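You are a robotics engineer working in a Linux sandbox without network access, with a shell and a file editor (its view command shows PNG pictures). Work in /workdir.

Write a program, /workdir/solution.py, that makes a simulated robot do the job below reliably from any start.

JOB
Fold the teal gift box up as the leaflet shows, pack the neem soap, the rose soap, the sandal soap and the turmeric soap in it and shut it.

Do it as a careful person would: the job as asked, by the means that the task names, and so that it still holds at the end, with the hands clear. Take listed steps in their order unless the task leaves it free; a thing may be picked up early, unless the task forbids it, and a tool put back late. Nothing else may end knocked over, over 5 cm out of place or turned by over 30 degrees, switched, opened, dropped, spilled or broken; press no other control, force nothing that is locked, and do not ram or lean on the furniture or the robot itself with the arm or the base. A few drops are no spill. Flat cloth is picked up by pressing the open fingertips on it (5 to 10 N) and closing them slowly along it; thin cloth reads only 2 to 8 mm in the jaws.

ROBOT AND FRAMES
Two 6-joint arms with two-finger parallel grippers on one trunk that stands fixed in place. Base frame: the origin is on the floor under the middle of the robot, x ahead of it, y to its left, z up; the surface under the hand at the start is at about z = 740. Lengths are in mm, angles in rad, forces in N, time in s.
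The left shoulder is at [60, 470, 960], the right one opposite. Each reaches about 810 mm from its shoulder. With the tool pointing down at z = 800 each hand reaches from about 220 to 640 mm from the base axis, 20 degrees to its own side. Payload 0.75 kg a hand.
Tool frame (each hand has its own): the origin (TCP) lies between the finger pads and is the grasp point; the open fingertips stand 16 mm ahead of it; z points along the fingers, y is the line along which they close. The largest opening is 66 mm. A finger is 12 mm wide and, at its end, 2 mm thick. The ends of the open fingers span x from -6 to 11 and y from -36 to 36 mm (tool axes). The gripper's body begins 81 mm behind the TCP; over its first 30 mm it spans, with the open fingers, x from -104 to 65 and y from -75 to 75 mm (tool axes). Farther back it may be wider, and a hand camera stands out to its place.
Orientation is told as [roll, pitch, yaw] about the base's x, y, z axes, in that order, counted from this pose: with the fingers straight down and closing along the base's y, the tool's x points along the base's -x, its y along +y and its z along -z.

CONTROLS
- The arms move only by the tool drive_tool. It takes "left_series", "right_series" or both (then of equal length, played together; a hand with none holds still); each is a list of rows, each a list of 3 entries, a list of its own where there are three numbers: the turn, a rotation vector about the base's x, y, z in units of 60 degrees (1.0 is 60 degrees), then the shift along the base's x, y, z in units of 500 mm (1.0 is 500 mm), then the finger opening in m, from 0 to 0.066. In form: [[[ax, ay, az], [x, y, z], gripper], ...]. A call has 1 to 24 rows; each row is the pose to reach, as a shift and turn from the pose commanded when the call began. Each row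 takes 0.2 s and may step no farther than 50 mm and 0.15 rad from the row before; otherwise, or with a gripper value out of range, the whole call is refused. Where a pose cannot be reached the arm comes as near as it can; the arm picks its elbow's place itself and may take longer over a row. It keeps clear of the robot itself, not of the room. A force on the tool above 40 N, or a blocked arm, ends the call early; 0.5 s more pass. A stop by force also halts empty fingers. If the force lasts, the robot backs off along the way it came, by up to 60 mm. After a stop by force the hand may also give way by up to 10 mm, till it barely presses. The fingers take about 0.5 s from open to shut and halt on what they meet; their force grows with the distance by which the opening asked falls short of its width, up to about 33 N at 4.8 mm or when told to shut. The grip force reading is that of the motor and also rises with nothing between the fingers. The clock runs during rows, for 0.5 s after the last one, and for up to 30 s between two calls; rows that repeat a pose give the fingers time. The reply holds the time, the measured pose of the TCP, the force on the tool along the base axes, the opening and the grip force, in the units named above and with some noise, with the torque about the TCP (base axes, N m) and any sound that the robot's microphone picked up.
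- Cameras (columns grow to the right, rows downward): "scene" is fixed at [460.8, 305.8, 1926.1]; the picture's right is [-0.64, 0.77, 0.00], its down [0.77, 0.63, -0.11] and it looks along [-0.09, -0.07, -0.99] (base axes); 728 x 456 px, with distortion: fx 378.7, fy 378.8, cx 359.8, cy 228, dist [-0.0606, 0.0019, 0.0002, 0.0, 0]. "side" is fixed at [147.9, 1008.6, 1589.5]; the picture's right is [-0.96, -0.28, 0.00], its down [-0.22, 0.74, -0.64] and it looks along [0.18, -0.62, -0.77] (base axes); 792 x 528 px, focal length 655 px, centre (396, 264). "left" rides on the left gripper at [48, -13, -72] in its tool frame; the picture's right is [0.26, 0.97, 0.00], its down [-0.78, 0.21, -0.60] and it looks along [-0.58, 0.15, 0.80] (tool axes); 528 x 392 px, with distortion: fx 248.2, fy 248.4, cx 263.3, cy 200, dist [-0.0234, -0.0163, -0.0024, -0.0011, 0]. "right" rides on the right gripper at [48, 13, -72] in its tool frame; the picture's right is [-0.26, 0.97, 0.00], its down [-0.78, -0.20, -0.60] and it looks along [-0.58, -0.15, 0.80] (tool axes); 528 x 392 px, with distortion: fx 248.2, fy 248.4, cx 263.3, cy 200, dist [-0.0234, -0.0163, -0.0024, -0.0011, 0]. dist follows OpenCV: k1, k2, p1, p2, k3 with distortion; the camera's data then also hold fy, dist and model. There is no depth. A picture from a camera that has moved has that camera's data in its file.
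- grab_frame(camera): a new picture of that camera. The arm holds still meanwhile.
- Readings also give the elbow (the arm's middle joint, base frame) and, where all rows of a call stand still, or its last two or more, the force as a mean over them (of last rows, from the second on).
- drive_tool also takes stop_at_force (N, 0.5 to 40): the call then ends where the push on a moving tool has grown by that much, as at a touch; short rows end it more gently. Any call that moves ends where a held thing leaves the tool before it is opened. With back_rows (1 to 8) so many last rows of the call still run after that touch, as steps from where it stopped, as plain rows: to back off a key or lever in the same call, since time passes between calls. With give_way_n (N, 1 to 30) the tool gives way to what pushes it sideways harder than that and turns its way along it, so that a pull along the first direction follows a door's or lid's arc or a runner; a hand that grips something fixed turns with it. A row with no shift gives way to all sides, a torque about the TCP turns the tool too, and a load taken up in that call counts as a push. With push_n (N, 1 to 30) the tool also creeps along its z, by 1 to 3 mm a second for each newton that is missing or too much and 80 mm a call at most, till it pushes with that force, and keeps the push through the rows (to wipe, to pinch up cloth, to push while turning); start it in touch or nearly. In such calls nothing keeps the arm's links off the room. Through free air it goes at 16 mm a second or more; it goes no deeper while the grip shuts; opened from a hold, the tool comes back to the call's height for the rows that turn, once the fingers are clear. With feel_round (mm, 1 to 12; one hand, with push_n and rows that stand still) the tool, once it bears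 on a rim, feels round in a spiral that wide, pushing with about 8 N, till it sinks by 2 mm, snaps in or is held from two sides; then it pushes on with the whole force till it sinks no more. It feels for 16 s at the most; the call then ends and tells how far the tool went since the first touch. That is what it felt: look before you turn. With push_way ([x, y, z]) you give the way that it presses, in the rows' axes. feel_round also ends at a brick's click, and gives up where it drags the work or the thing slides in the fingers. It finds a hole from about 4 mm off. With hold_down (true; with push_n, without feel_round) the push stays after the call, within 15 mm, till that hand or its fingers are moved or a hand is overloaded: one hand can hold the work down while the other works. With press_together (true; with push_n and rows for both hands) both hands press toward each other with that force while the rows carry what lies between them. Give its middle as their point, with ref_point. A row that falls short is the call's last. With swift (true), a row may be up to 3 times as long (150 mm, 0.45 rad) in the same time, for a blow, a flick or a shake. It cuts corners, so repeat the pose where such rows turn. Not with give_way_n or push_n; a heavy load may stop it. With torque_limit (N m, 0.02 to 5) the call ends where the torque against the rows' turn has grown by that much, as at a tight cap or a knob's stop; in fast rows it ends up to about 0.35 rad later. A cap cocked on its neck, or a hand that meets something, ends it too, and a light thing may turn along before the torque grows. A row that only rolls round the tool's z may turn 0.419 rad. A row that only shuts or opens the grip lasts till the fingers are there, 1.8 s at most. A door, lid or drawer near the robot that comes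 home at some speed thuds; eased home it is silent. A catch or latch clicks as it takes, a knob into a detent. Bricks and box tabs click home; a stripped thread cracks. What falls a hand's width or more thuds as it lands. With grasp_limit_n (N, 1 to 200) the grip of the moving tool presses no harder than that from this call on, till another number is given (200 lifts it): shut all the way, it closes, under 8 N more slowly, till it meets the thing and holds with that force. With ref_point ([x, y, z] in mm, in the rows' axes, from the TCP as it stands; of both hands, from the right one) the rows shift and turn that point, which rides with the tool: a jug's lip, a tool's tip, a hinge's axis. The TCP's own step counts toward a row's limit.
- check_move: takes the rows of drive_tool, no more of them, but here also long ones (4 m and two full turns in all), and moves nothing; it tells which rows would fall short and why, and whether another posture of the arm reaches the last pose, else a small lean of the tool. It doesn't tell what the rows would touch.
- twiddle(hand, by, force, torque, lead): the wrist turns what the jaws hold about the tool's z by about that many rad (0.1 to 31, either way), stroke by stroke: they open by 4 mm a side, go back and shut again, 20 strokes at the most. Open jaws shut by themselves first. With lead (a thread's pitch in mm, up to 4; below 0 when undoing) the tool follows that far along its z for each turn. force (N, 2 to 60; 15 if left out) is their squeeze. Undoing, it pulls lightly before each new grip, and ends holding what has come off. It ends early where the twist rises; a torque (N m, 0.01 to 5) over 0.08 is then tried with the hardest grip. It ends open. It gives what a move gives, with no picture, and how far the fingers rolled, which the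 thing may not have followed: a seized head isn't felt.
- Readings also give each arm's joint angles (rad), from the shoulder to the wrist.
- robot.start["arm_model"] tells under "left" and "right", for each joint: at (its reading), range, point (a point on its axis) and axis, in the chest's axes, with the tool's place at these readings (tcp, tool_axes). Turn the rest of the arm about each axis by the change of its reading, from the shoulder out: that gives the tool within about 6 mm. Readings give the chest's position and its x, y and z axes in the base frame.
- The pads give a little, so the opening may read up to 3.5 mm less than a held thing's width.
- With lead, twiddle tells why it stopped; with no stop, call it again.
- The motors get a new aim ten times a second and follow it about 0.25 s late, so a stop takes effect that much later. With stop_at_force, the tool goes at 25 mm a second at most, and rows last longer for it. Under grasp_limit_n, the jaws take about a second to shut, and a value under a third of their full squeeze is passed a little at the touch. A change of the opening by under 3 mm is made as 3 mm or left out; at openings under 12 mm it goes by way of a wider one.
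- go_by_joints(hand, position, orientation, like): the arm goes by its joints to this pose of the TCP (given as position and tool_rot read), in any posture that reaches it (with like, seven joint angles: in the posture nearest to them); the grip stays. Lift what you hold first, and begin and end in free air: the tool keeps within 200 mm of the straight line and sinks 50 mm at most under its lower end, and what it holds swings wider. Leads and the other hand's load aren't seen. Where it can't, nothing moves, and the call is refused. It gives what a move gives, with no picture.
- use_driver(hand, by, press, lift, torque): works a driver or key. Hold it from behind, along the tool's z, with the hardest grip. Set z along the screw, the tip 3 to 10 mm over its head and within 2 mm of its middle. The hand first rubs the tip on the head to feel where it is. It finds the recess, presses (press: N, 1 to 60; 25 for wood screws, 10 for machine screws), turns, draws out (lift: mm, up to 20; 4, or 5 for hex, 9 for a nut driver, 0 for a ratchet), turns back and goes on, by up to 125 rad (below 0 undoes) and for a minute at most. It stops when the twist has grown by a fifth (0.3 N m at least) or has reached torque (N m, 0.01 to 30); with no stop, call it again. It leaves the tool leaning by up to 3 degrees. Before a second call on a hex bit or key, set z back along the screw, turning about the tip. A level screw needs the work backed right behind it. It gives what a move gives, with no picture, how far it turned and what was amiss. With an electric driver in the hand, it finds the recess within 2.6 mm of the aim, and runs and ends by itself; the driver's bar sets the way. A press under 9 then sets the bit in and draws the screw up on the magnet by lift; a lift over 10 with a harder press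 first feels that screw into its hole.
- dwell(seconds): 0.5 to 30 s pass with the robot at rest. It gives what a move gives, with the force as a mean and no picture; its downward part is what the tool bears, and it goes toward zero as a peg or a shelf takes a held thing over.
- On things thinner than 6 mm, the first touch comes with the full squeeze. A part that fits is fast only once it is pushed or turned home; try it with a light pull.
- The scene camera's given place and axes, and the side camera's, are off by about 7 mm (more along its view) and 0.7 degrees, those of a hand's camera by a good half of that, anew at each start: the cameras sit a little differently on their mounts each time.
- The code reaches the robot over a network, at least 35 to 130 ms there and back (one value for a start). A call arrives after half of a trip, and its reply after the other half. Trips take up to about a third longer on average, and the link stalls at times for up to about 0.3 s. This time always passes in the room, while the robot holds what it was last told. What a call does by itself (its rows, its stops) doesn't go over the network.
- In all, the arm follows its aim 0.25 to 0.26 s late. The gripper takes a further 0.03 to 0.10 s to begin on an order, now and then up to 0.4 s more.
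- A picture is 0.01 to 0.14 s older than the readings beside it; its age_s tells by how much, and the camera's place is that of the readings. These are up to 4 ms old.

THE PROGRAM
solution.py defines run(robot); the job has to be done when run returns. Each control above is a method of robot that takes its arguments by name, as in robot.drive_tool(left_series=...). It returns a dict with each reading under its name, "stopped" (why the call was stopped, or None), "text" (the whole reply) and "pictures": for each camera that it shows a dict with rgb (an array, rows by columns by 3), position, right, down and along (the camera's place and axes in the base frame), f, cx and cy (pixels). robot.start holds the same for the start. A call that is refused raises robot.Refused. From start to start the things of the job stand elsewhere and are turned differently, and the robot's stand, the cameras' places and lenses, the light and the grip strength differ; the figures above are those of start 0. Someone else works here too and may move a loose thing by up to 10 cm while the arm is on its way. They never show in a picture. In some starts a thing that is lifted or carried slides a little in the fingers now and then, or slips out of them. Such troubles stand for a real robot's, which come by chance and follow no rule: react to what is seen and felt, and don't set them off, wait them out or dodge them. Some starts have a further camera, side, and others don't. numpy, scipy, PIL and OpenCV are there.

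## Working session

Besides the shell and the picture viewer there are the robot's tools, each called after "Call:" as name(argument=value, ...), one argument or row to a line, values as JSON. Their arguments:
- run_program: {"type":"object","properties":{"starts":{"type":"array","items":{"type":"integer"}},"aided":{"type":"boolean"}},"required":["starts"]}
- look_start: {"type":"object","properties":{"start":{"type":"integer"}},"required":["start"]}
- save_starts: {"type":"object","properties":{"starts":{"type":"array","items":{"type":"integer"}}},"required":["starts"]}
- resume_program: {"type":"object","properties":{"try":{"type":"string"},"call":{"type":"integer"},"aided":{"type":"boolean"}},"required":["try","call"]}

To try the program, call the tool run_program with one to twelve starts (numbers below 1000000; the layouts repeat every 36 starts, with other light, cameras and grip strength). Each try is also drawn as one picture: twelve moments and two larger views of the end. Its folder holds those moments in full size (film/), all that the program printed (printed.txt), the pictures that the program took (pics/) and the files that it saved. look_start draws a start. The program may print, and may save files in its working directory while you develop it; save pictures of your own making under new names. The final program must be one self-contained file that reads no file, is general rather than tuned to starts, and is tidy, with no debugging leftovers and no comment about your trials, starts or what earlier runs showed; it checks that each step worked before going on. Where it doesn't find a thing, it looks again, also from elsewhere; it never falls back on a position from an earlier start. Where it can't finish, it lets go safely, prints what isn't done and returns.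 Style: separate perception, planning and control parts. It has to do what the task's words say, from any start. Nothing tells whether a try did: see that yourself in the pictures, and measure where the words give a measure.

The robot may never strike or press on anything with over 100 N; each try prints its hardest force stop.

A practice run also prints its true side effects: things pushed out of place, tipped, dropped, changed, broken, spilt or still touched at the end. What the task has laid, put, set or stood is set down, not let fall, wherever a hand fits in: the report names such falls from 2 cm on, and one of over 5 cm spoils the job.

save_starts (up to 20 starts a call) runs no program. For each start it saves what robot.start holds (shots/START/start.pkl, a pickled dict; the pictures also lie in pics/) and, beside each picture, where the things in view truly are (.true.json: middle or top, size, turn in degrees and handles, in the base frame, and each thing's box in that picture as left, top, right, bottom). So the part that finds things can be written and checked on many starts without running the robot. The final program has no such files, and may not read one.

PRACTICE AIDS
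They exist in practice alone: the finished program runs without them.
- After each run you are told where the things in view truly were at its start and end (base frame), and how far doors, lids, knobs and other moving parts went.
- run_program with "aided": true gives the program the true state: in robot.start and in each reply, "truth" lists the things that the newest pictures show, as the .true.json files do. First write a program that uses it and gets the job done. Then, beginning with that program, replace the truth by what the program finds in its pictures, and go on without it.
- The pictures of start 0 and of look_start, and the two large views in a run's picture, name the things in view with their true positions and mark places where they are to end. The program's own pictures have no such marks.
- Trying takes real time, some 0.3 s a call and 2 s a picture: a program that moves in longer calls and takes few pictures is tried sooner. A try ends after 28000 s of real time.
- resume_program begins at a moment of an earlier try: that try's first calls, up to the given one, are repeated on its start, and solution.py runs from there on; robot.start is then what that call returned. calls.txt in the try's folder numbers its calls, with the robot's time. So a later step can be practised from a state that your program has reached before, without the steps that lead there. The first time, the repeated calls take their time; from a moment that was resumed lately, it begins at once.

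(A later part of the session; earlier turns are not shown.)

Call:
run_program(
  starts=[10,19,33,0,7,16,22,30],
  aided=true,
)

```text
start 10: the program ran to its end; ended at 975 s after 476 calls; force stops 1, the hardest at 42 N; side effects: soap dish was pushed out of place; gift box back is still touched; gift box left dust is still touched; picture: runs/089_start10/film.png
truly, at the start (base frame, mm): teal gift box middle [274.0, 34.0, 741.0], turned -83.0 degrees; neem soap middle [314.0, -264.0, 754.0], turned 48.0 degrees; teal gift box inside top [275.0, 34.0, 743.0], turned -83.0 degrees; rose soap middle [373.0, -323.0, 754.0], turned 43.0 degrees; sandal soap middle [387.0, -190.0, 754.0], turned 41.0 degrees; turmeric soap middle [446.0, -249.0, 754.0], turned 47.0 degrees; teal gift box back wall middle [364.0, 46.0, 741.0], turned to -0.0 degrees (shut 90.0, open 0.0); teal gift box right side middle [289.0, -91.0, 741.0], turned to 0.0 degrees (shut 90.0, open 0.0); teal gift box right back ear middle [379.0, -79.0, 741.0], turned to 0.0 degrees (shut 90.0, open 0.0); teal gift box front wall middle [183.0, 23.0, 741.0], turned to -0.0 degrees (shut 90.0, open 0.0); teal gift box right front ear middle [198.0, -102.0, 741.0], turned to -0.0 degrees (shut 90.0, open 0.0); teal gift box wall top middle [156.0, 19.0, 741.0], turned to -0.0 degrees (shut 90.0, open 0.0); teal gift box lid middle [448.0, 56.0, 741.0], turned to -0.0 degrees (shut 90.0, open 0.0); teal gift box left side middle [258.0, 159.0, 741.0], turned to 0.0 degrees (shut 90.0, open 0.0); teal gift box inner wall middle [130.0, 16.0, 741.0], turned to -0.0 degrees (shut 90.0, open 0.0); teal gift box right lid wing middle [466.0, -57.0, 741.0], turned to 0.0 degrees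 (shut 90.0, open 0.0)
truly, at the end (base frame, mm): teal gift box middle [331.0, -33.0, 741.0], turned 45.0 degrees; neem soap middle [362.0, -382.0, 754.0], turned 49.0 degrees; teal gift box inside top [330.0, -31.0, 743.0], turned 45.0 degrees; rose soap middle [422.0, -441.0, 754.0], turned 44.0 degrees; sandal soap middle [435.0, -308.0, 754.0], turned 42.0 degrees; turmeric soap middle [494.0, -367.0, 754.0], turned 48.0 degrees; teal gift box back wall middle [267.0, 31.0, 741.0], turned to -0.0 degrees (shut 90.0, open 0.0); teal gift box right back ear middle [338.0, 67.0, 766.0], turned to 85.4 degrees (shut 90.0, open 0.0); teal gift box left back ear middle [232.0, -40.0, 766.0], turned to 86.2 degrees (shut 90.0, open 0.0); teal gift box lid middle [206.0, 92.0, 742.0], turned to 0.0 degrees (shut 90.0, open 0.0); teal gift box right side middle [403.0, 40.0, 766.0], turned to 89.0 degrees (shut 90.0, open 0.0); teal gift box left side middle [259.0, -105.0, 766.0], turned to 89.1 degrees (shut 90.0, open 0.0); teal gift box inner wall middle [373.0, -75.0, 767.0], turned to 97.9 degrees (shut 90.0, open 0.0); teal gift box wall top middle [376.0, -77.0, 790.0], turned to 81.1 degrees (shut 90.0, open 0.0); teal gift box front wall middle [378.0, -80.0, 766.0], turned to 89.5 degrees (shut 90.0, open 0.0); teal gift box right front ear middle [427.0, -26.0, 766.0], turned to 89.6 degrees (shut 90.0, open 0.0)
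truly, parts that move: teal gift box back wall turns from 90 (shut) to 0 (open) degrees: -0 at the start, -1.8 to 2.6 on the way, -0 at the end; teal gift box right side turns from 90 (shut) to 0 (open) degrees: 0 at the start, 0 to 143.2 on the way, 89 at the end; teal gift box right back ear turns from 90 (shut) to 0 (open) degrees: 0 at the start, -15.9 to 149 on the way, 85.4 at the end; teal gift box front wall turns from 90 (shut) to 0 (open) degrees: -0 at the start, -3 to 90.6 on the way, 89.5 at the end; teal gift box right front ear turns from 90 (shut) to 0 (open) degrees: -0 at the start, -15.8 to 148.8 on the way, 89.6 at the end; teal gift box wall top turns from 90 (shut) to 0 (open) degrees: -0 at the start, -0.1 to 108.5 on the way, 81.1 at the end; teal gift box lid turns from 90 (shut) to 0 (open) degrees: -0 at the start, -0.1 to 2 on the way, 0 at the end; teal gift box left side turns from 90 (shut) to 0 (open) degrees: 0 at the start, 0 to 141.6 on the way, 89.1 at the end
 - len(rows)) for arm, (rows, _) in calls.items()})
        ^^^^^^^^^^^^^^^^^^^^^^^^^^^^^^^^^^^^^^^^^^^^^^^^^^^^^^^^^^^^^^^^^^^^^^^^^^^^^^^^^^^^^^^^^^^^^^^^^^^
  File "solution.py", line 1938, in call
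    r = getattr(s.robot, name)(**kw); s.n += 1
           ~~~~~~~~~~~~^^
Refused: row 4 steps farther than a row can; nothing moved

start 19: the program ran to its end; ended at 1547 s after 753 calls; force stops 2, the hardest at 40 N; side effects: soap dish was pushed out of place; picture: runs/089_start19/film.png
truly, at the start (base frame, mm): teal gift box middle [275.0, 112.0, 741.0], turned -120.0 degrees; neem soap middle [422.0, -205.0, 754.0], turned -65.0 degrees; teal gift box inside top [276.0, 111.0, 743.0], turned -120.0 degrees; rose soap middle [344.0, -236.0, 754.0], turned -70.0 degrees; sandal soap middle [461.0, -301.0, 754.0], turned -72.0 degrees; turmeric soap middle [383.0, -332.0, 754.0], turned -66.0 degrees; teal gift box back wall middle [353.0, 66.0, 741.0], turned to -0.0 degrees (shut 90.0, open 0.0); teal gift box lid middle [427.0, 23.0, 741.0], turned to -0.0 degrees (shut 90.0, open 0.0); teal gift box right back ear middle [290.0, -42.0, 741.0], turned to 0.0 degrees (shut 90.0, open 0.0); teal gift box left back ear middle [416.0, 175.0, 741.0], turned to 0.0 degrees (shut 90.0, open 0.0); teal gift box right lid wing middle [372.0, -78.0, 741.0], turned to 0.0 degrees (shut 90.0, open 0.0); teal gift box left lid wing middle [488.0, 121.0, 741.0], turned to 0.0 degrees (shut 90.0, open 0.0); teal gift box right side middle [212.0, 3.0, 741.0], turned to 0.0 degrees (shut 90.0, open 0.0); teal gift box left side middle [338.0, 220.0, 741.0], turned to 0.0 degrees (shut 90.0, open 0.0); teal gift box lid flap middle [497.0, -18.0, 741.0], turned to 0.0 degrees (shut 90.0, open 0.0); teal gift box front wall middle [197.0, 158.0, 741.0], turned to -0.0 degrees (shut 90.0, open 0.0)
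truly, at the end (base frame, mm): teal gift box middle [332.0, 55.0, 741.0], turned -15.0 degrees; neem soap middle [287.0, 49.0, 753.0], turned -17.0 degrees; teal gift box inside top [332.0, 57.0, 743.0], turned -15.0 degrees; rose soap middle [360.0, 15.0, 753.0], turned -24.0 degrees; sandal soap middle [304.0, 99.0, 753.0], turned 163.0 degrees; turmeric soap middle [376.0, 51.0, 753.0], turned 156.0 degrees; guest soap tray middle [454.0, -351.0, 747.0], turned -158.0 degrees; teal gift box lid flap middle [357.0, 145.0, 891.0], turned to 57.8 degrees (shut 90.0, open 0.0); teal gift box left lid wing middle [253.0, 178.0, 823.0], turned to 46.5 degrees (shut 90.0, open 0.0); teal gift box lid middle [361.0, 162.0, 820.0], turned to 70.5 degrees (shut 90.0, open 0.0); box leaflet middle [527.0, 576.0, 873.0], turned -92.0 degrees; teal gift box left back ear middle [277.0, 138.0, 766.0], turned to 86.3 degrees (shut 90.0, open 0.0); teal gift box right lid wing middle [450.0, 119.0, 822.0], turned to 89.4 degrees (shut 90.0, open 0.0); teal gift box back wall middle [356.0, 141.0, 750.0], turned to 20.4 degrees (shut 90.0, open 0.0); teal gift box wall top middle [315.0, -6.0, 790.0], turned to 89.1 degrees (shut 90.0, open 0.0); teal gift box left side middle [234.0, 82.0, 766.0], turned to 89.2 degrees (shut 90.0, open 0.0)
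truly, parts that move: teal gift box back wall turns from 90 (shut) to 0 (open) degrees: -0 at the start, -2.7 to 29.2 on the way, 20.4 at the end; teal gift box lid turns from 90 (shut) to 0 (open) degrees: -0 at the start, -0.2 to 118.7 on the way, 70.5 at the end; teal gift box right back ear turns from 90 (shut) to 0 (open) degrees: 0 at the start, -25.1 to 145.3 on the way, 80.7 at the end; teal gift box left back ear turns from 90 (shut) to 0 (open) degrees: 0 at the start, -27.3 to 152.4 on the way, 86.3 at the end; teal gift box right lid wing turns from 90 (shut) to 0 (open) degrees: 0 at the start, 0 to 155.6 on the way, 89.4 at the end; teal gift box left lid wing turns from 90 (shut) to 0 (open) degrees: 0 at the start, 0 to 86.9 on the way, 46.5 at the end; teal gift box right side turns from 90 (shut) to 0 (open) degrees: 0 at the start, 0 to 145.2 on the way, 89 at the end; teal gift box left side turns from 90 (shut) to 0 (open) degrees: 0 at the start, 0 to 146 on the way, 89.2 at the end
UNFINISHED shutting the lid the box cannot be brought within reach

start 33: the program ran to its end; ended at 1526 s after 758 calls; force stops 0; side effects: none; picture: runs/089_start33/film.png
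truly, at the start (base frame, mm): teal gift box middle [409.0, 319.0, 741.0], turned -86.0 degrees; neem soap middle [429.0, -127.0, 754.0], turned -174.0 degrees; teal gift box inside top [411.0, 319.0, 743.0], turned -86.0 degrees; rose soap middle [425.0, -43.0, 754.0], turned -179.0 degrees; sandal soap middle [325.0, -132.0, 754.0], turned 179.0 degrees; turmeric soap middle [321.0, -48.0, 754.0], turned -175.0 degrees; teal gift box front wall middle [318.0, 313.0, 741.0], turned to -0.0 degrees (shut 90.0, open 0.0); teal gift box left side middle [401.0, 445.0, 741.0], turned to 0.0 degrees (shut 90.0, open 0.0); teal gift box wall top middle [291.0, 312.0, 741.0], turned to -0.0 degrees (shut 90.0, open 0.0); teal gift box back wall middle [500.0, 325.0, 741.0], turned to -0.0 degrees (shut 90.0, open 0.0); teal gift box left front ear middle [308.0, 438.0, 741.0], turned to -0.0 degrees (shut 90.0, open 0.0); teal gift box inner wall middle [264.0, 310.0, 741.0], turned to -0.0 degrees (shut 90.0, open 0.0); teal gift box left back ear middle [491.0, 450.0, 741.0], turned to 0.0 degrees (shut 90.0, open 0.0); teal gift box right side middle [417.0, 194.0, 741.0], turned to 0.0 degrees (shut 90.0, open 0.0); teal gift box right front ear middle [325.0, 188.0, 741.0], turned to -0.0 degrees (shut 90.0, open 0.0); teal gift box right back ear middle [507.0, 200.0, 741.0], turned to 0.0 degrees (shut 90.0, open 0.0)
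truly, at the end (base frame, mm): teal gift box middle [348.0, 108.0, 741.0], turned -1.0 degrees; neem soap middle [309.0, 90.0, 753.0], turned 179.0 degrees; teal gift box inside top [348.0, 110.0, 743.0], turned -1.0 degrees; rose soap middle [388.0, 89.0, 753.0], turned -1.0 degrees; sandal soap middle [301.0, 145.0, 753.0], turned 0.0 degrees; turmeric soap middle [389.0, 142.0, 753.0], turned -1.0 degrees; guest soap tray middle [373.0, -91.0, 747.0], turned 91.0 degrees; teal gift box left back ear middle [275.0, 173.0, 766.0], turned to 89.4 degrees (shut 90.0, open 0.0); teal gift box back wall middle [350.0, 176.0, 766.0], turned to 87.4 degrees (shut 90.0, open 0.0); teal gift box lid middle [348.0, 115.0, 789.0], turned to 93.0 degrees (shut 90.0, open 0.0); teal gift box right back ear middle [424.0, 170.0, 766.0], turned to 89.4 degrees (shut 90.0, open 0.0); teal gift box left lid wing middle [250.0, 115.0, 771.0], turned to 87.7 degrees (shut 90.0, open 0.0); teal gift box left side middle [246.0, 110.0, 766.0], turned to 89.5 degrees (shut 90.0, open 0.0)
truly, parts that move: teal gift box front wall turns from 90 (shut) to 0 (open) degrees: -0 at the start, -0.9 to 90.8 on the way, 89.4 at the end; teal gift box left side turns from 90 (shut) to 0 (open) degrees: 0 at the start, 0 to 144.7 on the way, 89.5 at the end; teal gift box wall top turns from 90 (shut) to 0 (open) degrees: -0 at the start, -0.1 to 106.6 on the way, 92.7 at the end; teal gift box back wall turns from 90 (shut) to 0 (open) degrees: -0 at the start, -2.1 to 89.3 on the way, 87.4 at the end; teal gift box left front ear turns from 90 (shut) to 0 (open) degrees: -0 at the start, -23.9 to 150.9 on the way, 89.6 at the end; teal gift box inner wall turns from 90 (shut) to 0 (open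) degrees: -0 at the start, -3.1 to 103.4 on the way, 86.5 at the end; teal gift box left back ear turns from 90 (shut) to 0 (open) degrees: 0 at the start, -23.9 to 152.8 on the way, 89.4 at the end; teal gift box right side turns from 90 (shut) to 0 (open) degrees: 0 at the start, 0 to 143.9 on the way, 89.5 at the end
DONE 758 1525.8

start 0: the program ran to its end; ended at 1479 s after 712 calls; force stops 0; side effects: none; picture: runs/089_start0/film.png
truly, at the start (base frame, mm): teal gift box middle [265.0, 215.0, 741.0], turned -86.0 degrees; neem soap middle [388.0, -247.0, 754.0], turned 155.0 degrees; teal gift box inside top [266.0, 216.0, 743.0], turned -86.0 degrees; rose soap middle [428.0, -173.0, 754.0], turned 150.0 degrees; sandal soap middle [297.0, -199.0, 754.0], turned 148.0 degrees; turmeric soap middle [336.0, -124.0, 754.0], turned 154.0 degrees; teal gift box right back ear middle [363.0, 96.0, 741.0], turned to 0.0 degrees (shut 90.0, open 0.0); teal gift box right side middle [273.0, 90.0, 741.0], turned to 0.0 degrees (shut 90.0, open 0.0); teal gift box back wall middle [355.0, 222.0, 741.0], turned to -0.0 degrees (shut 90.0, open 0.0); teal gift box right lid wing middle [451.0, 113.0, 741.0], turned to 0.0 degrees (shut 90.0, open 0.0); guest soap tray middle [362.0, -186.0, 747.0], turned 62.0 degrees; teal gift box lid middle [440.0, 227.0, 741.0], turned to -0.0 degrees (shut 90.0, open 0.0); teal gift box right front ear middle [181.0, 84.0, 741.0], turned to -0.0 degrees (shut 90.0, open 0.0); teal gift box front wall middle [174.0, 209.0, 741.0], turned to -0.0 degrees (shut 90.0, open 0.0); teal gift box lid flap middle [521.0, 233.0, 741.0], turned to 0.0 degrees (shut 90.0, open 0.0); teal gift box left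 back ear middle [346.0, 347.0, 741.0], turned to 0.0 degrees (shut 90.0, open 0.0)
truly, at the end (base frame, mm): teal gift box middle [350.0, 42.0, 741.0], turned -6.0 degrees; neem soap middle [307.0, 28.0, 753.0], turned 174.0 degrees; teal gift box inside top [350.0, 44.0, 743.0], turned -6.0 degrees; rose soap middle [387.0, 19.0, 753.0], turned -6.0 degrees; sandal soap middle [309.0, 80.0, 753.0], turned -6.0 degrees; turmeric soap middle [393.0, 71.0, 753.0], turned -7.0 degrees; guest soap tray middle [362.0, -190.0, 747.0], turned 62.0 degrees; teal gift box right front ear middle [415.0, -29.0, 766.0], turned to 89.6 degrees (shut 90.0, open 0.0); teal gift box wall top middle [343.0, -21.0, 789.0], turned to 90.9 degrees (shut 90.0, open 0.0); teal gift box left back ear middle [282.0, 113.0, 766.0], turned to 89.4 degrees (shut 90.0, open 0.0); teal gift box front wall middle [342.0, -25.0, 766.0], turned to 89.4 degrees (shut 90.0, open 0.0); teal gift box inner wall middle [343.0, -18.0, 766.0], turned to 88.3 degrees (shut 90.0, open 0.0); teal gift box lid flap middle [344.0, -13.0, 770.0], turned to 86.8 degrees (shut 90.0, open 0.0); teal gift box back wall middle [357.0, 109.0, 766.0], turned to 87.3 degrees (shut 90.0, open 0.0); box leaflet middle [577.0, 609.0, 873.0], turned -99.0 degrees
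truly, parts that move: teal gift box right back ear turns from 90 (shut) to 0 (open) degrees: 0 at the start, -20.5 to 147.6 on the way, 89.4 at the end; teal gift box right side turns from 90 (shut) to 0 (open) degrees: 0 at the start, 0 to 143.7 on the way, 90 at the end; teal gift box back wall turns from 90 (shut) to 0 (open) degrees: -0 at the start, -2.4 to 90.5 on the way, 87.3 at the end; teal gift box right lid wing turns from 90 (shut) to 0 (open) degrees: 0 at the start, 0 to 155.1 on the way, 90.2 at the end; teal gift box lid turns from 90 (shut) to 0 (open) degrees: -0 at the start, -0.1 to 92.7 on the way, 92.7 at the end; teal gift box right front ear turns from 90 (shut) to 0 (open) degrees: -0 at the start, -20.5 to 147.5 on the way, 89.6 at the end; teal gift box front wall turns from 90 (shut) to 0 (open) degrees: -0 at the start, -3.4 to 90.6 on the way, 89.4 at the end; teal gift box lid flap turns from 90 (shut) to 0 (open) degrees: 0 at the start, 0 to 92.9 on the way, 86.8 at the end
DONE 712 1478.2

start 7: the program ran to its end; ended at 927 s after 483 calls; force stops 0; side effects: soap dish was pushed out of place; picture: runs/089_start7/film.png
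truly, at the start (base frame, mm): teal gift box middle [345.0, 65.0, 741.0], turned -79.0 degrees; neem soap middle [372.0, -197.0, 754.0], turned 9.0 degrees; teal gift box inside top [346.0, 66.0, 743.0], turned -79.0 degrees; rose soap middle [382.0, -280.0, 754.0], turned 4.0 degrees; sandal soap middle [476.0, -185.0, 754.0], turned 2.0 degrees; turmeric soap middle [485.0, -269.0, 754.0], turned 8.0 degrees; guest soap tray middle [429.0, -233.0, 747.0], turned -84.0 degrees; teal gift box front wall middle [255.0, 48.0, 741.0], turned to -0.0 degrees (shut 90.0, open 0.0); teal gift box wall top middle [229.0, 43.0, 741.0], turned to -0.0 degrees (shut 90.0, open 0.0); teal gift box inner wall middle [202.0, 38.0, 741.0], turned to -0.0 degrees (shut 90.0, open 0.0); teal gift box right front ear middle [277.0, -75.0, 741.0], turned to -0.0 degrees (shut 90.0, open 0.0); teal gift box right side middle [368.0, -58.0, 741.0], turned to 0.0 degrees (shut 90.0, open 0.0); teal gift box back wall middle [434.0, 82.0, 741.0], turned to -0.0 degrees (shut 90.0, open 0.0); teal gift box left front ear middle [230.0, 171.0, 741.0], turned to -0.0 degrees (shut 90.0, open 0.0); teal gift box left side middle [321.0, 189.0, 741.0], turned to 0.0 degrees (shut 90.0, open 0.0); teal gift box right back ear middle [457.0, -41.0, 741.0], turned to 0.0 degrees (shut 90.0, open 0.0)
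truly, at the end (base frame, mm): teal gift box middle [359.0, -75.0, 742.0], turned 44.0 degrees; neem soap middle [393.0, -294.0, 754.0], turned 9.0 degrees; teal gift box inside top [358.0, -74.0, 743.0], turned 44.0 degrees; rose soap middle [402.0, -377.0, 754.0], turned 4.0 degrees; sandal soap middle [497.0, -283.0, 754.0], turned 2.0 degrees; turmeric soap middle [506.0, -366.0, 754.0], turned 8.0 degrees; teal gift box back wall middle [295.0, -10.0, 742.0], turned to -0.0 degrees (shut 90.0, open 0.0); teal gift box left back ear middle [260.0, -81.0, 766.0], turned to 85.9 degrees (shut 90.0, open 0.0); teal gift box right back ear middle [367.0, 24.0, 766.0], turned to 85.7 degrees (shut 90.0, open 0.0); teal gift box left side middle [286.0, -146.0, 766.0], turned to 88.9 degrees (shut 90.0, open 0.0); teal gift box lid middle [236.0, 51.0, 741.0], turned to -0.0 degrees (shut 90.0, open 0.0); teal gift box wall top middle [403.0, -121.0, 790.0], turned to 82.3 degrees (shut 90.0, open 0.0); teal gift box right side middle [432.0, -4.0, 766.0], turned to 88.9 degrees (shut 90.0, open 0.0); teal gift box inner wall middle [400.0, -118.0, 767.0], turned to 96.8 degrees (shut 90.0, open 0.0); teal gift box front wall middle [405.0, -123.0, 766.0], turned to 89.4 degrees (shut 90.0, open 0.0); teal gift box left front ear middle [351.0, -171.0, 766.0], turned to 89.6 degrees (shut 90.0, open 0.0)
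truly, parts that move: teal gift box front wall turns from 90 (shut) to 0 (open) degrees: -0 at the start, -1.9 to 90.5 on the way, 89.4 at the end; teal gift box wall top turns from 90 (shut) to 0 (open) degrees: -0 at the start, -0.1 to 104.7 on the way, 82.3 at the end; teal gift box inner wall turns from 90 (shut) to 0 (open) degrees: -0 at the start, -2.9 to 111 on the way, 96.8 at the end; teal gift box right front ear turns from 90 (shut) to 0 (open) degrees: -0 at the start, -18.8 to 148.8 on the way, 89.6 at the end; teal gift box right side turns from 90 (shut) to 0 (open) degrees: 0 at the start, 0 to 143 on the way, 88.9 at the end; teal gift box back wall turns from 90 (shut) to 0 (open) degrees: -0 at the start, -1.3 to 1.6 on the way, -0 at the end; teal gift box left front ear turns from 90 (shut) to 0 (open) degrees: -0 at the start, -27.9 to 151.3 on the way, 89.6 at the end; teal gift box left side turns from 90 (shut) to 0 (open) degrees: 0 at the start, 0 to 146.7 on the way, 88.9 at the end
UNFINISHED locking the front wall an arm is blocked

start 16: the program ran to its end; ended at 1467 s after 727 calls; force stops 0; side effects: none; picture: runs/089_start16/film.png
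truly, at the start (base frame, mm): teal gift box middle [285.0, 234.0, 741.0], turned -75.0 degrees; neem soap middle [425.0, -9.0, 754.0], turned -98.0 degrees; teal gift box inside top [287.0, 234.0, 743.0], turned -75.0 degrees; rose soap middle [342.0, 8.0, 754.0], turned -103.0 degrees; sandal soap middle [404.0, -111.0, 754.0], turned -105.0 degrees; turmeric soap middle [322.0, -94.0, 754.0], turned -99.0 degrees; teal gift box right back ear middle [405.0, 137.0, 741.0], turned to 0.0 degrees (shut 90.0, open 0.0); teal gift box back wall middle [372.0, 258.0, 741.0], turned to -0.0 degrees (shut 90.0, open 0.0); teal gift box right side middle [318.0, 112.0, 741.0], turned to 0.0 degrees (shut 90.0, open 0.0); teal gift box right lid wing middle [488.0, 171.0, 741.0], turned to 0.0 degrees (shut 90.0, open 0.0); teal gift box lid middle [455.0, 281.0, 741.0], turned to -0.0 degrees (shut 90.0, open 0.0); teal gift box right front ear middle [229.0, 88.0, 741.0], turned to -0.0 degrees (shut 90.0, open 0.0); teal gift box front wall middle [197.0, 209.0, 741.0], turned to -0.0 degrees (shut 90.0, open 0.0); teal gift box left back ear middle [338.0, 379.0, 741.0], turned to 0.0 degrees (shut 90.0, open 0.0); teal gift box lid flap middle [533.0, 302.0, 741.0], turned to 0.0 degrees (shut 90.0, open 0.0); teal gift box wall top middle [171.0, 202.0, 741.0], turned to -0.0 degrees (shut 90.0, open 0.0)
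truly, at the end (base frame, mm): teal gift box middle [409.0, 161.0, 741.0], turned -20.0 degrees; neem soap middle [366.0, 157.0, 753.0], turned 159.0 degrees; teal gift box inside top [410.0, 162.0, 743.0], turned -20.0 degrees; rose soap middle [441.0, 128.0, 753.0], turned -19.0 degrees; sandal soap middle [381.0, 208.0, 753.0], turned -21.0 degrees; turmeric soap middle [457.0, 179.0, 753.0], turned -19.0 degrees; teal gift box left back ear middle [361.0, 246.0, 766.0], turned to 89.4 degrees (shut 90.0, open 0.0); teal gift box left lid wing middle [319.0, 199.0, 771.0], turned to 87.7 degrees (shut 90.0, open 0.0); teal gift box left side middle [314.0, 196.0, 766.0], turned to 89.6 degrees (shut 90.0, open 0.0); teal gift box back wall middle [433.0, 224.0, 766.0], turned to 87.4 degrees (shut 90.0, open 0.0); teal gift box lid middle [412.0, 167.0, 788.0], turned to 93.5 degrees (shut 90.0, open 0.0); guest soap tray middle [375.0, -59.0, 747.0], turned 167.0 degrees; teal gift box left front ear middle [320.0, 126.0, 766.0], turned to 89.6 degrees (shut 90.0, open 0.0); teal gift box wall top middle [387.0, 101.0, 789.0], turned to 93.2 degrees (shut 90.0, open 0.0); teal gift box right back ear middle [501.0, 195.0, 766.0], turned to 89.4 degrees (shut 90.0, open 0.0); teal gift box lid flap middle [390.0, 109.0, 768.0], turned to 86.1 degrees (shut 90.0, open 0.0)
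truly, parts that move: teal gift box right back ear turns from 90 (shut) to 0 (open) degrees: 0 at the start, -19.2 to 147.8 on the way, 89.4 at the end; teal gift box back wall turns from 90 (shut) to 0 (open) degrees: -0 at the start, -0.7 to 89.5 on the way, 87.4 at the end; teal gift box right side turns from 90 (shut) to 0 (open) degrees: 0 at the start, 0 to 143.3 on the way, 89.6 at the end; teal gift box right lid wing turns from 90 (shut) to 0 (open) degrees: 0 at the start, 0 to 155.4 on the way, 91.2 at the end; teal gift box lid turns from 90 (shut) to 0 (open) degrees: -0 at the start, -0.1 to 93.5 on the way, 93.5 at the end; teal gift box right front ear turns from 90 (shut) to 0 (open) degrees: -0 at the start, -19.2 to 147.6 on the way, 89.6 at the end; teal gift box front wall turns from 90 (shut) to 0 (open) degrees: -0 at the start, -1.1 to 90.5 on the way, 89.4 at the end; teal gift box left back ear turns from 90 (shut) to 0 (open) degrees: 0 at the start, -16.1 to 151.7 on the way, 89.4 at the end
DONE 727 1466.3

start 22: the program ran to its end; ended at 1388 s after 697 calls; force stops 0; side effects: none; picture: runs/089_start22/film.png
truly, at the start (base frame, mm): teal gift box middle [402.0, 149.0, 741.0], turned -81.0 degrees; neem soap middle [512.0, -225.0, 754.0], turned 121.0 degrees; teal gift box inside top [404.0, 149.0, 743.0], turned -81.0 degrees; rose soap middle [586.0, -185.0, 754.0], turned 116.0 degrees; sandal soap middle [463.0, -133.0, 754.0], turned 114.0 degrees; turmeric soap middle [536.0, -93.0, 754.0], turned 120.0 degrees; guest soap tray middle [524.0, -159.0, 747.0], turned 28.0 degrees; teal gift box inner wall middle [259.0, 127.0, 741.0], turned to -0.0 degrees (shut 90.0, open 0.0); teal gift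 box wall top middle [286.0, 131.0, 741.0], turned to -0.0 degrees (shut 90.0, open 0.0); teal gift box front wall middle [313.0, 135.0, 741.0], turned to -0.0 degrees (shut 90.0, open 0.0); teal gift box right front ear middle [330.0, 11.0, 741.0], turned to -0.0 degrees (shut 90.0, open 0.0); teal gift box left front ear middle [292.0, 259.0, 741.0], turned to -0.0 degrees (shut 90.0, open 0.0); teal gift box right side middle [421.0, 25.0, 741.0], turned to 0.0 degrees (shut 90.0, open 0.0); teal gift box left side middle [384.0, 273.0, 741.0], turned to 0.0 degrees (shut 90.0, open 0.0); teal gift box right back ear middle [510.0, 38.0, 741.0], turned to 0.0 degrees (shut 90.0, open 0.0); teal gift box back wall middle [492.0, 163.0, 741.0], turned to -0.0 degrees (shut 90.0, open 0.0)
truly, at the end (base frame, mm): teal gift box middle [370.0, 42.0, 741.0], turned -18.0 degrees; neem soap middle [323.0, 38.0, 753.0], turned 162.0 degrees; teal gift box inside top [371.0, 44.0, 743.0], turned -18.0 degrees; rose soap middle [406.0, 11.0, 753.0], turned -17.0 degrees; sandal soap middle [341.0, 86.0, 753.0], turned 162.0 degrees; turmeric soap middle [424.0, 59.0, 753.0], turned -15.0 degrees; guest soap tray middle [531.0, -165.0, 747.0], turned 27.0 degrees; teal gift box right front ear middle [420.0, -40.0, 766.0], turned to 89.6 degrees (shut 90.0, open 0.0); teal gift box left back ear middle [318.0, 126.0, 766.0], turned to 89.4 degrees (shut 90.0, open 0.0); teal gift box wall top middle [351.0, -18.0, 789.0], turned to 92.3 degrees (shut 90.0, open 0.0); teal gift box front wall middle [350.0, -21.0, 766.0], turned to 89.4 degrees (shut 90.0, open 0.0); teal gift box inner wall middle [352.0, -15.0, 766.0], turned to 86.8 degrees (shut 90.0, open 0.0); teal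 gift box lid flap middle [353.0, -10.0, 768.0], turned to 86.2 degrees (shut 90.0, open 0.0); teal gift box right side middle [467.0, 12.0, 766.0], turned to 89.5 degrees (shut 90.0, open 0.0); teal gift box back wall middle [390.0, 107.0, 766.0], turned to 87.4 degrees (shut 90.0, open 0.0); teal gift box right lid wing middle [465.0, 17.0, 771.0], turned to 87.7 degrees (shut 90.0, open 0.0)
truly, parts that move: teal gift box inner wall turns from 90 (shut) to 0 (open) degrees: -0 at the start, -3.1 to 110 on the way, 86.8 at the end; teal gift box wall top turns from 90 (shut) to 0 (open) degrees: -0 at the start, -0.1 to 106.7 on the way, 92.3 at the end; teal gift box front wall turns from 90 (shut) to 0 (open) degrees: -0 at the start, -0.3 to 90.6 on the way, 89.4 at the end; teal gift box right front ear turns from 90 (shut) to 0 (open) degrees: -0 at the start, -16.9 to 148.1 on the way, 89.6 at the end; teal gift box left front ear turns from 90 (shut) to 0 (open) degrees: -0 at the start, -15.7 to 151.3 on the way, 89.6 at the end; teal gift box right side turns from 90 (shut) to 0 (open) degrees: 0 at the start, 0 to 142.2 on the way, 89.5 at the end; teal gift box left side turns from 90 (shut) to 0 (open) degrees: 0 at the start, 0 to 141.8 on the way, 89.4 at the end; teal gift box right back ear turns from 90 (shut) to 0 (open) degrees: 0 at the start, -16.9 to 148.6 on the way, 89.4 at the end
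DONE 697 1387.7

start 30: the program ran to its end; ended at 1469 s after 705 calls; force stops 1, the hardest at 40 N; side effects: none; picture: runs/089_start30/film.png
truly, at the start (base frame, mm): teal gift box middle [356.0, 162.0, 741.0], turned -76.0 degrees; neem soap middle [374.0, -131.0, 754.0], turned -42.0 degrees; teal gift box inside top [357.0, 162.0, 743.0], turned -76.0 degrees; rose soap middle [315.0, -191.0, 754.0], turned -47.0 degrees; sandal soap middle [448.0, -204.0, 754.0], turned -49.0 degrees; turmeric soap middle [389.0, -264.0, 754.0], turned -43.0 degrees; guest soap tray middle [381.0, -198.0, 747.0], turned -135.0 degrees; teal gift box front wall middle [267.0, 140.0, 741.0], turned to -0.0 degrees (shut 90.0, open 0.0); teal gift box right side middle [386.0, 39.0, 741.0], turned to 0.0 degrees (shut 90.0, open 0.0); teal gift box right front ear middle [296.0, 18.0, 741.0], turned to -0.0 degrees (shut 90.0, open 0.0); teal gift box wall top middle [241.0, 133.0, 741.0], turned to -0.0 degrees (shut 90.0, open 0.0); teal gift box inner wall middle [215.0, 127.0, 741.0], turned to -0.0 degrees (shut 90.0, open 0.0); teal gift box back wall middle [444.0, 183.0, 741.0], turned to -0.0 degrees (shut 90.0, open 0.0); teal gift box right back ear middle [473.0, 61.0, 741.0], turned to 0.0 degrees (shut 90.0, open 0.0); teal gift box left side middle [326.0, 284.0, 741.0], turned to 0.0 degrees (shut 90.0, open 0.0); teal gift box left front ear middle [236.0, 261.0, 741.0], turned to -0.0 degrees (shut 90.0, open 0.0)
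truly, at the end (base frame, mm): teal gift box middle [347.0, 48.0, 741.0], turned -1.0 degrees; neem soap middle [304.0, 32.0, 753.0], turned -2.0 degrees; teal gift box inside top [347.0, 50.0, 743.0], turned -1.0 degrees; rose soap middle [386.0, 30.0, 753.0], turned 179.0 degrees; sandal soap middle [307.0, 83.0, 753.0], turned 179.0 degrees; turmeric soap middle [388.0, 80.0, 753.0], turned 179.0 degrees; guest soap tray middle [382.0, -198.0, 747.0], turned -134.0 degrees; teal gift box right front ear middle [418.0, -17.0, 766.0], turned to 89.6 degrees (shut 90.0, open 0.0); teal gift box wall top middle [346.0, -15.0, 789.0], turned to 91.9 degrees (shut 90.0, open 0.0); teal gift box left back ear middle [274.0, 113.0, 766.0], turned to 89.4 degrees (shut 90.0, open 0.0); teal gift box back wall middle [348.0, 116.0, 766.0], turned to 87.3 degrees (shut 90.0, open 0.0); teal gift box front wall middle [345.0, -19.0, 766.0], turned to 89.4 degrees (shut 90.0, open 0.0); teal gift box inner wall middle [346.0, -12.0, 766.0], turned to 87.3 degrees (shut 90.0, open 0.0); teal gift box lid flap middle [346.0, -7.0, 769.0], turned to 86.7 degrees (shut 90.0, open 0.0)
truly, parts that move: teal gift box front wall turns from 90 (shut) to 0 (open) degrees: -0 at the start, -0.2 to 90.5 on the way, 89.4 at the end; teal gift box right side turns from 90 (shut) to 0 (open) degrees: 0 at the start, 0 to 142.9 on the way, 89.8 at the end; teal gift box right front ear turns from 90 (shut) to 0 (open) degrees: -0 at the start, -18.8 to 147.9 on the way, 89.6 at the end; teal gift box wall top turns from 90 (shut) to 0 (open) degrees: -0 at the start, -0.1 to 104.1 on the way, 91.9 at the end; teal gift box inner wall turns from 90 (shut) to 0 (open) degrees: -0 at the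 start, -2.7 to 109.7 on the way, 87.3 at the end; teal gift box back wall turns from 90 (shut) to 0 (open) degrees: -0 at the start, -2.4 to 90.5 on the way, 87.3 at the end; teal gift box right back ear turns from 90 (shut) to 0 (open) degrees: 0 at the start, -18.7 to 147.9 on the way, 89.4 at the end; teal gift box left side turns from 90 (shut) to 0 (open) degrees: 0 at the start, 0 to 143.4 on the way, 89.4 at the end
DONE 705 1468.4
```

```bash
cd /workdir; wc -l src/*.py; ls runs | tail -20
```

```text
   196 src/a_geometry.py
    72 src/b_box.py
   273 src/c_sight.py
   109 src/c_things.py
   107 src/c_track.py
   410 src/d_plan.py
   205 src/e_control.py
     2 src/ed.py
   551 src/f_job.py
    12 src/g_run.py
    77 src/mock.py
    31 src/x_prise.py
     3 src/x_run.py
   131 src/z_dev.py
  2179 total
082_start33
083_start33
084_start33
085_start10
085_start14
085_start19
085_start27
085_start3
085_start33
086_start19
087_start19
088_start19
089_start0
089_start10
089_start16
089_start19
089_start22
089_start30
089_start33
089_start7
```

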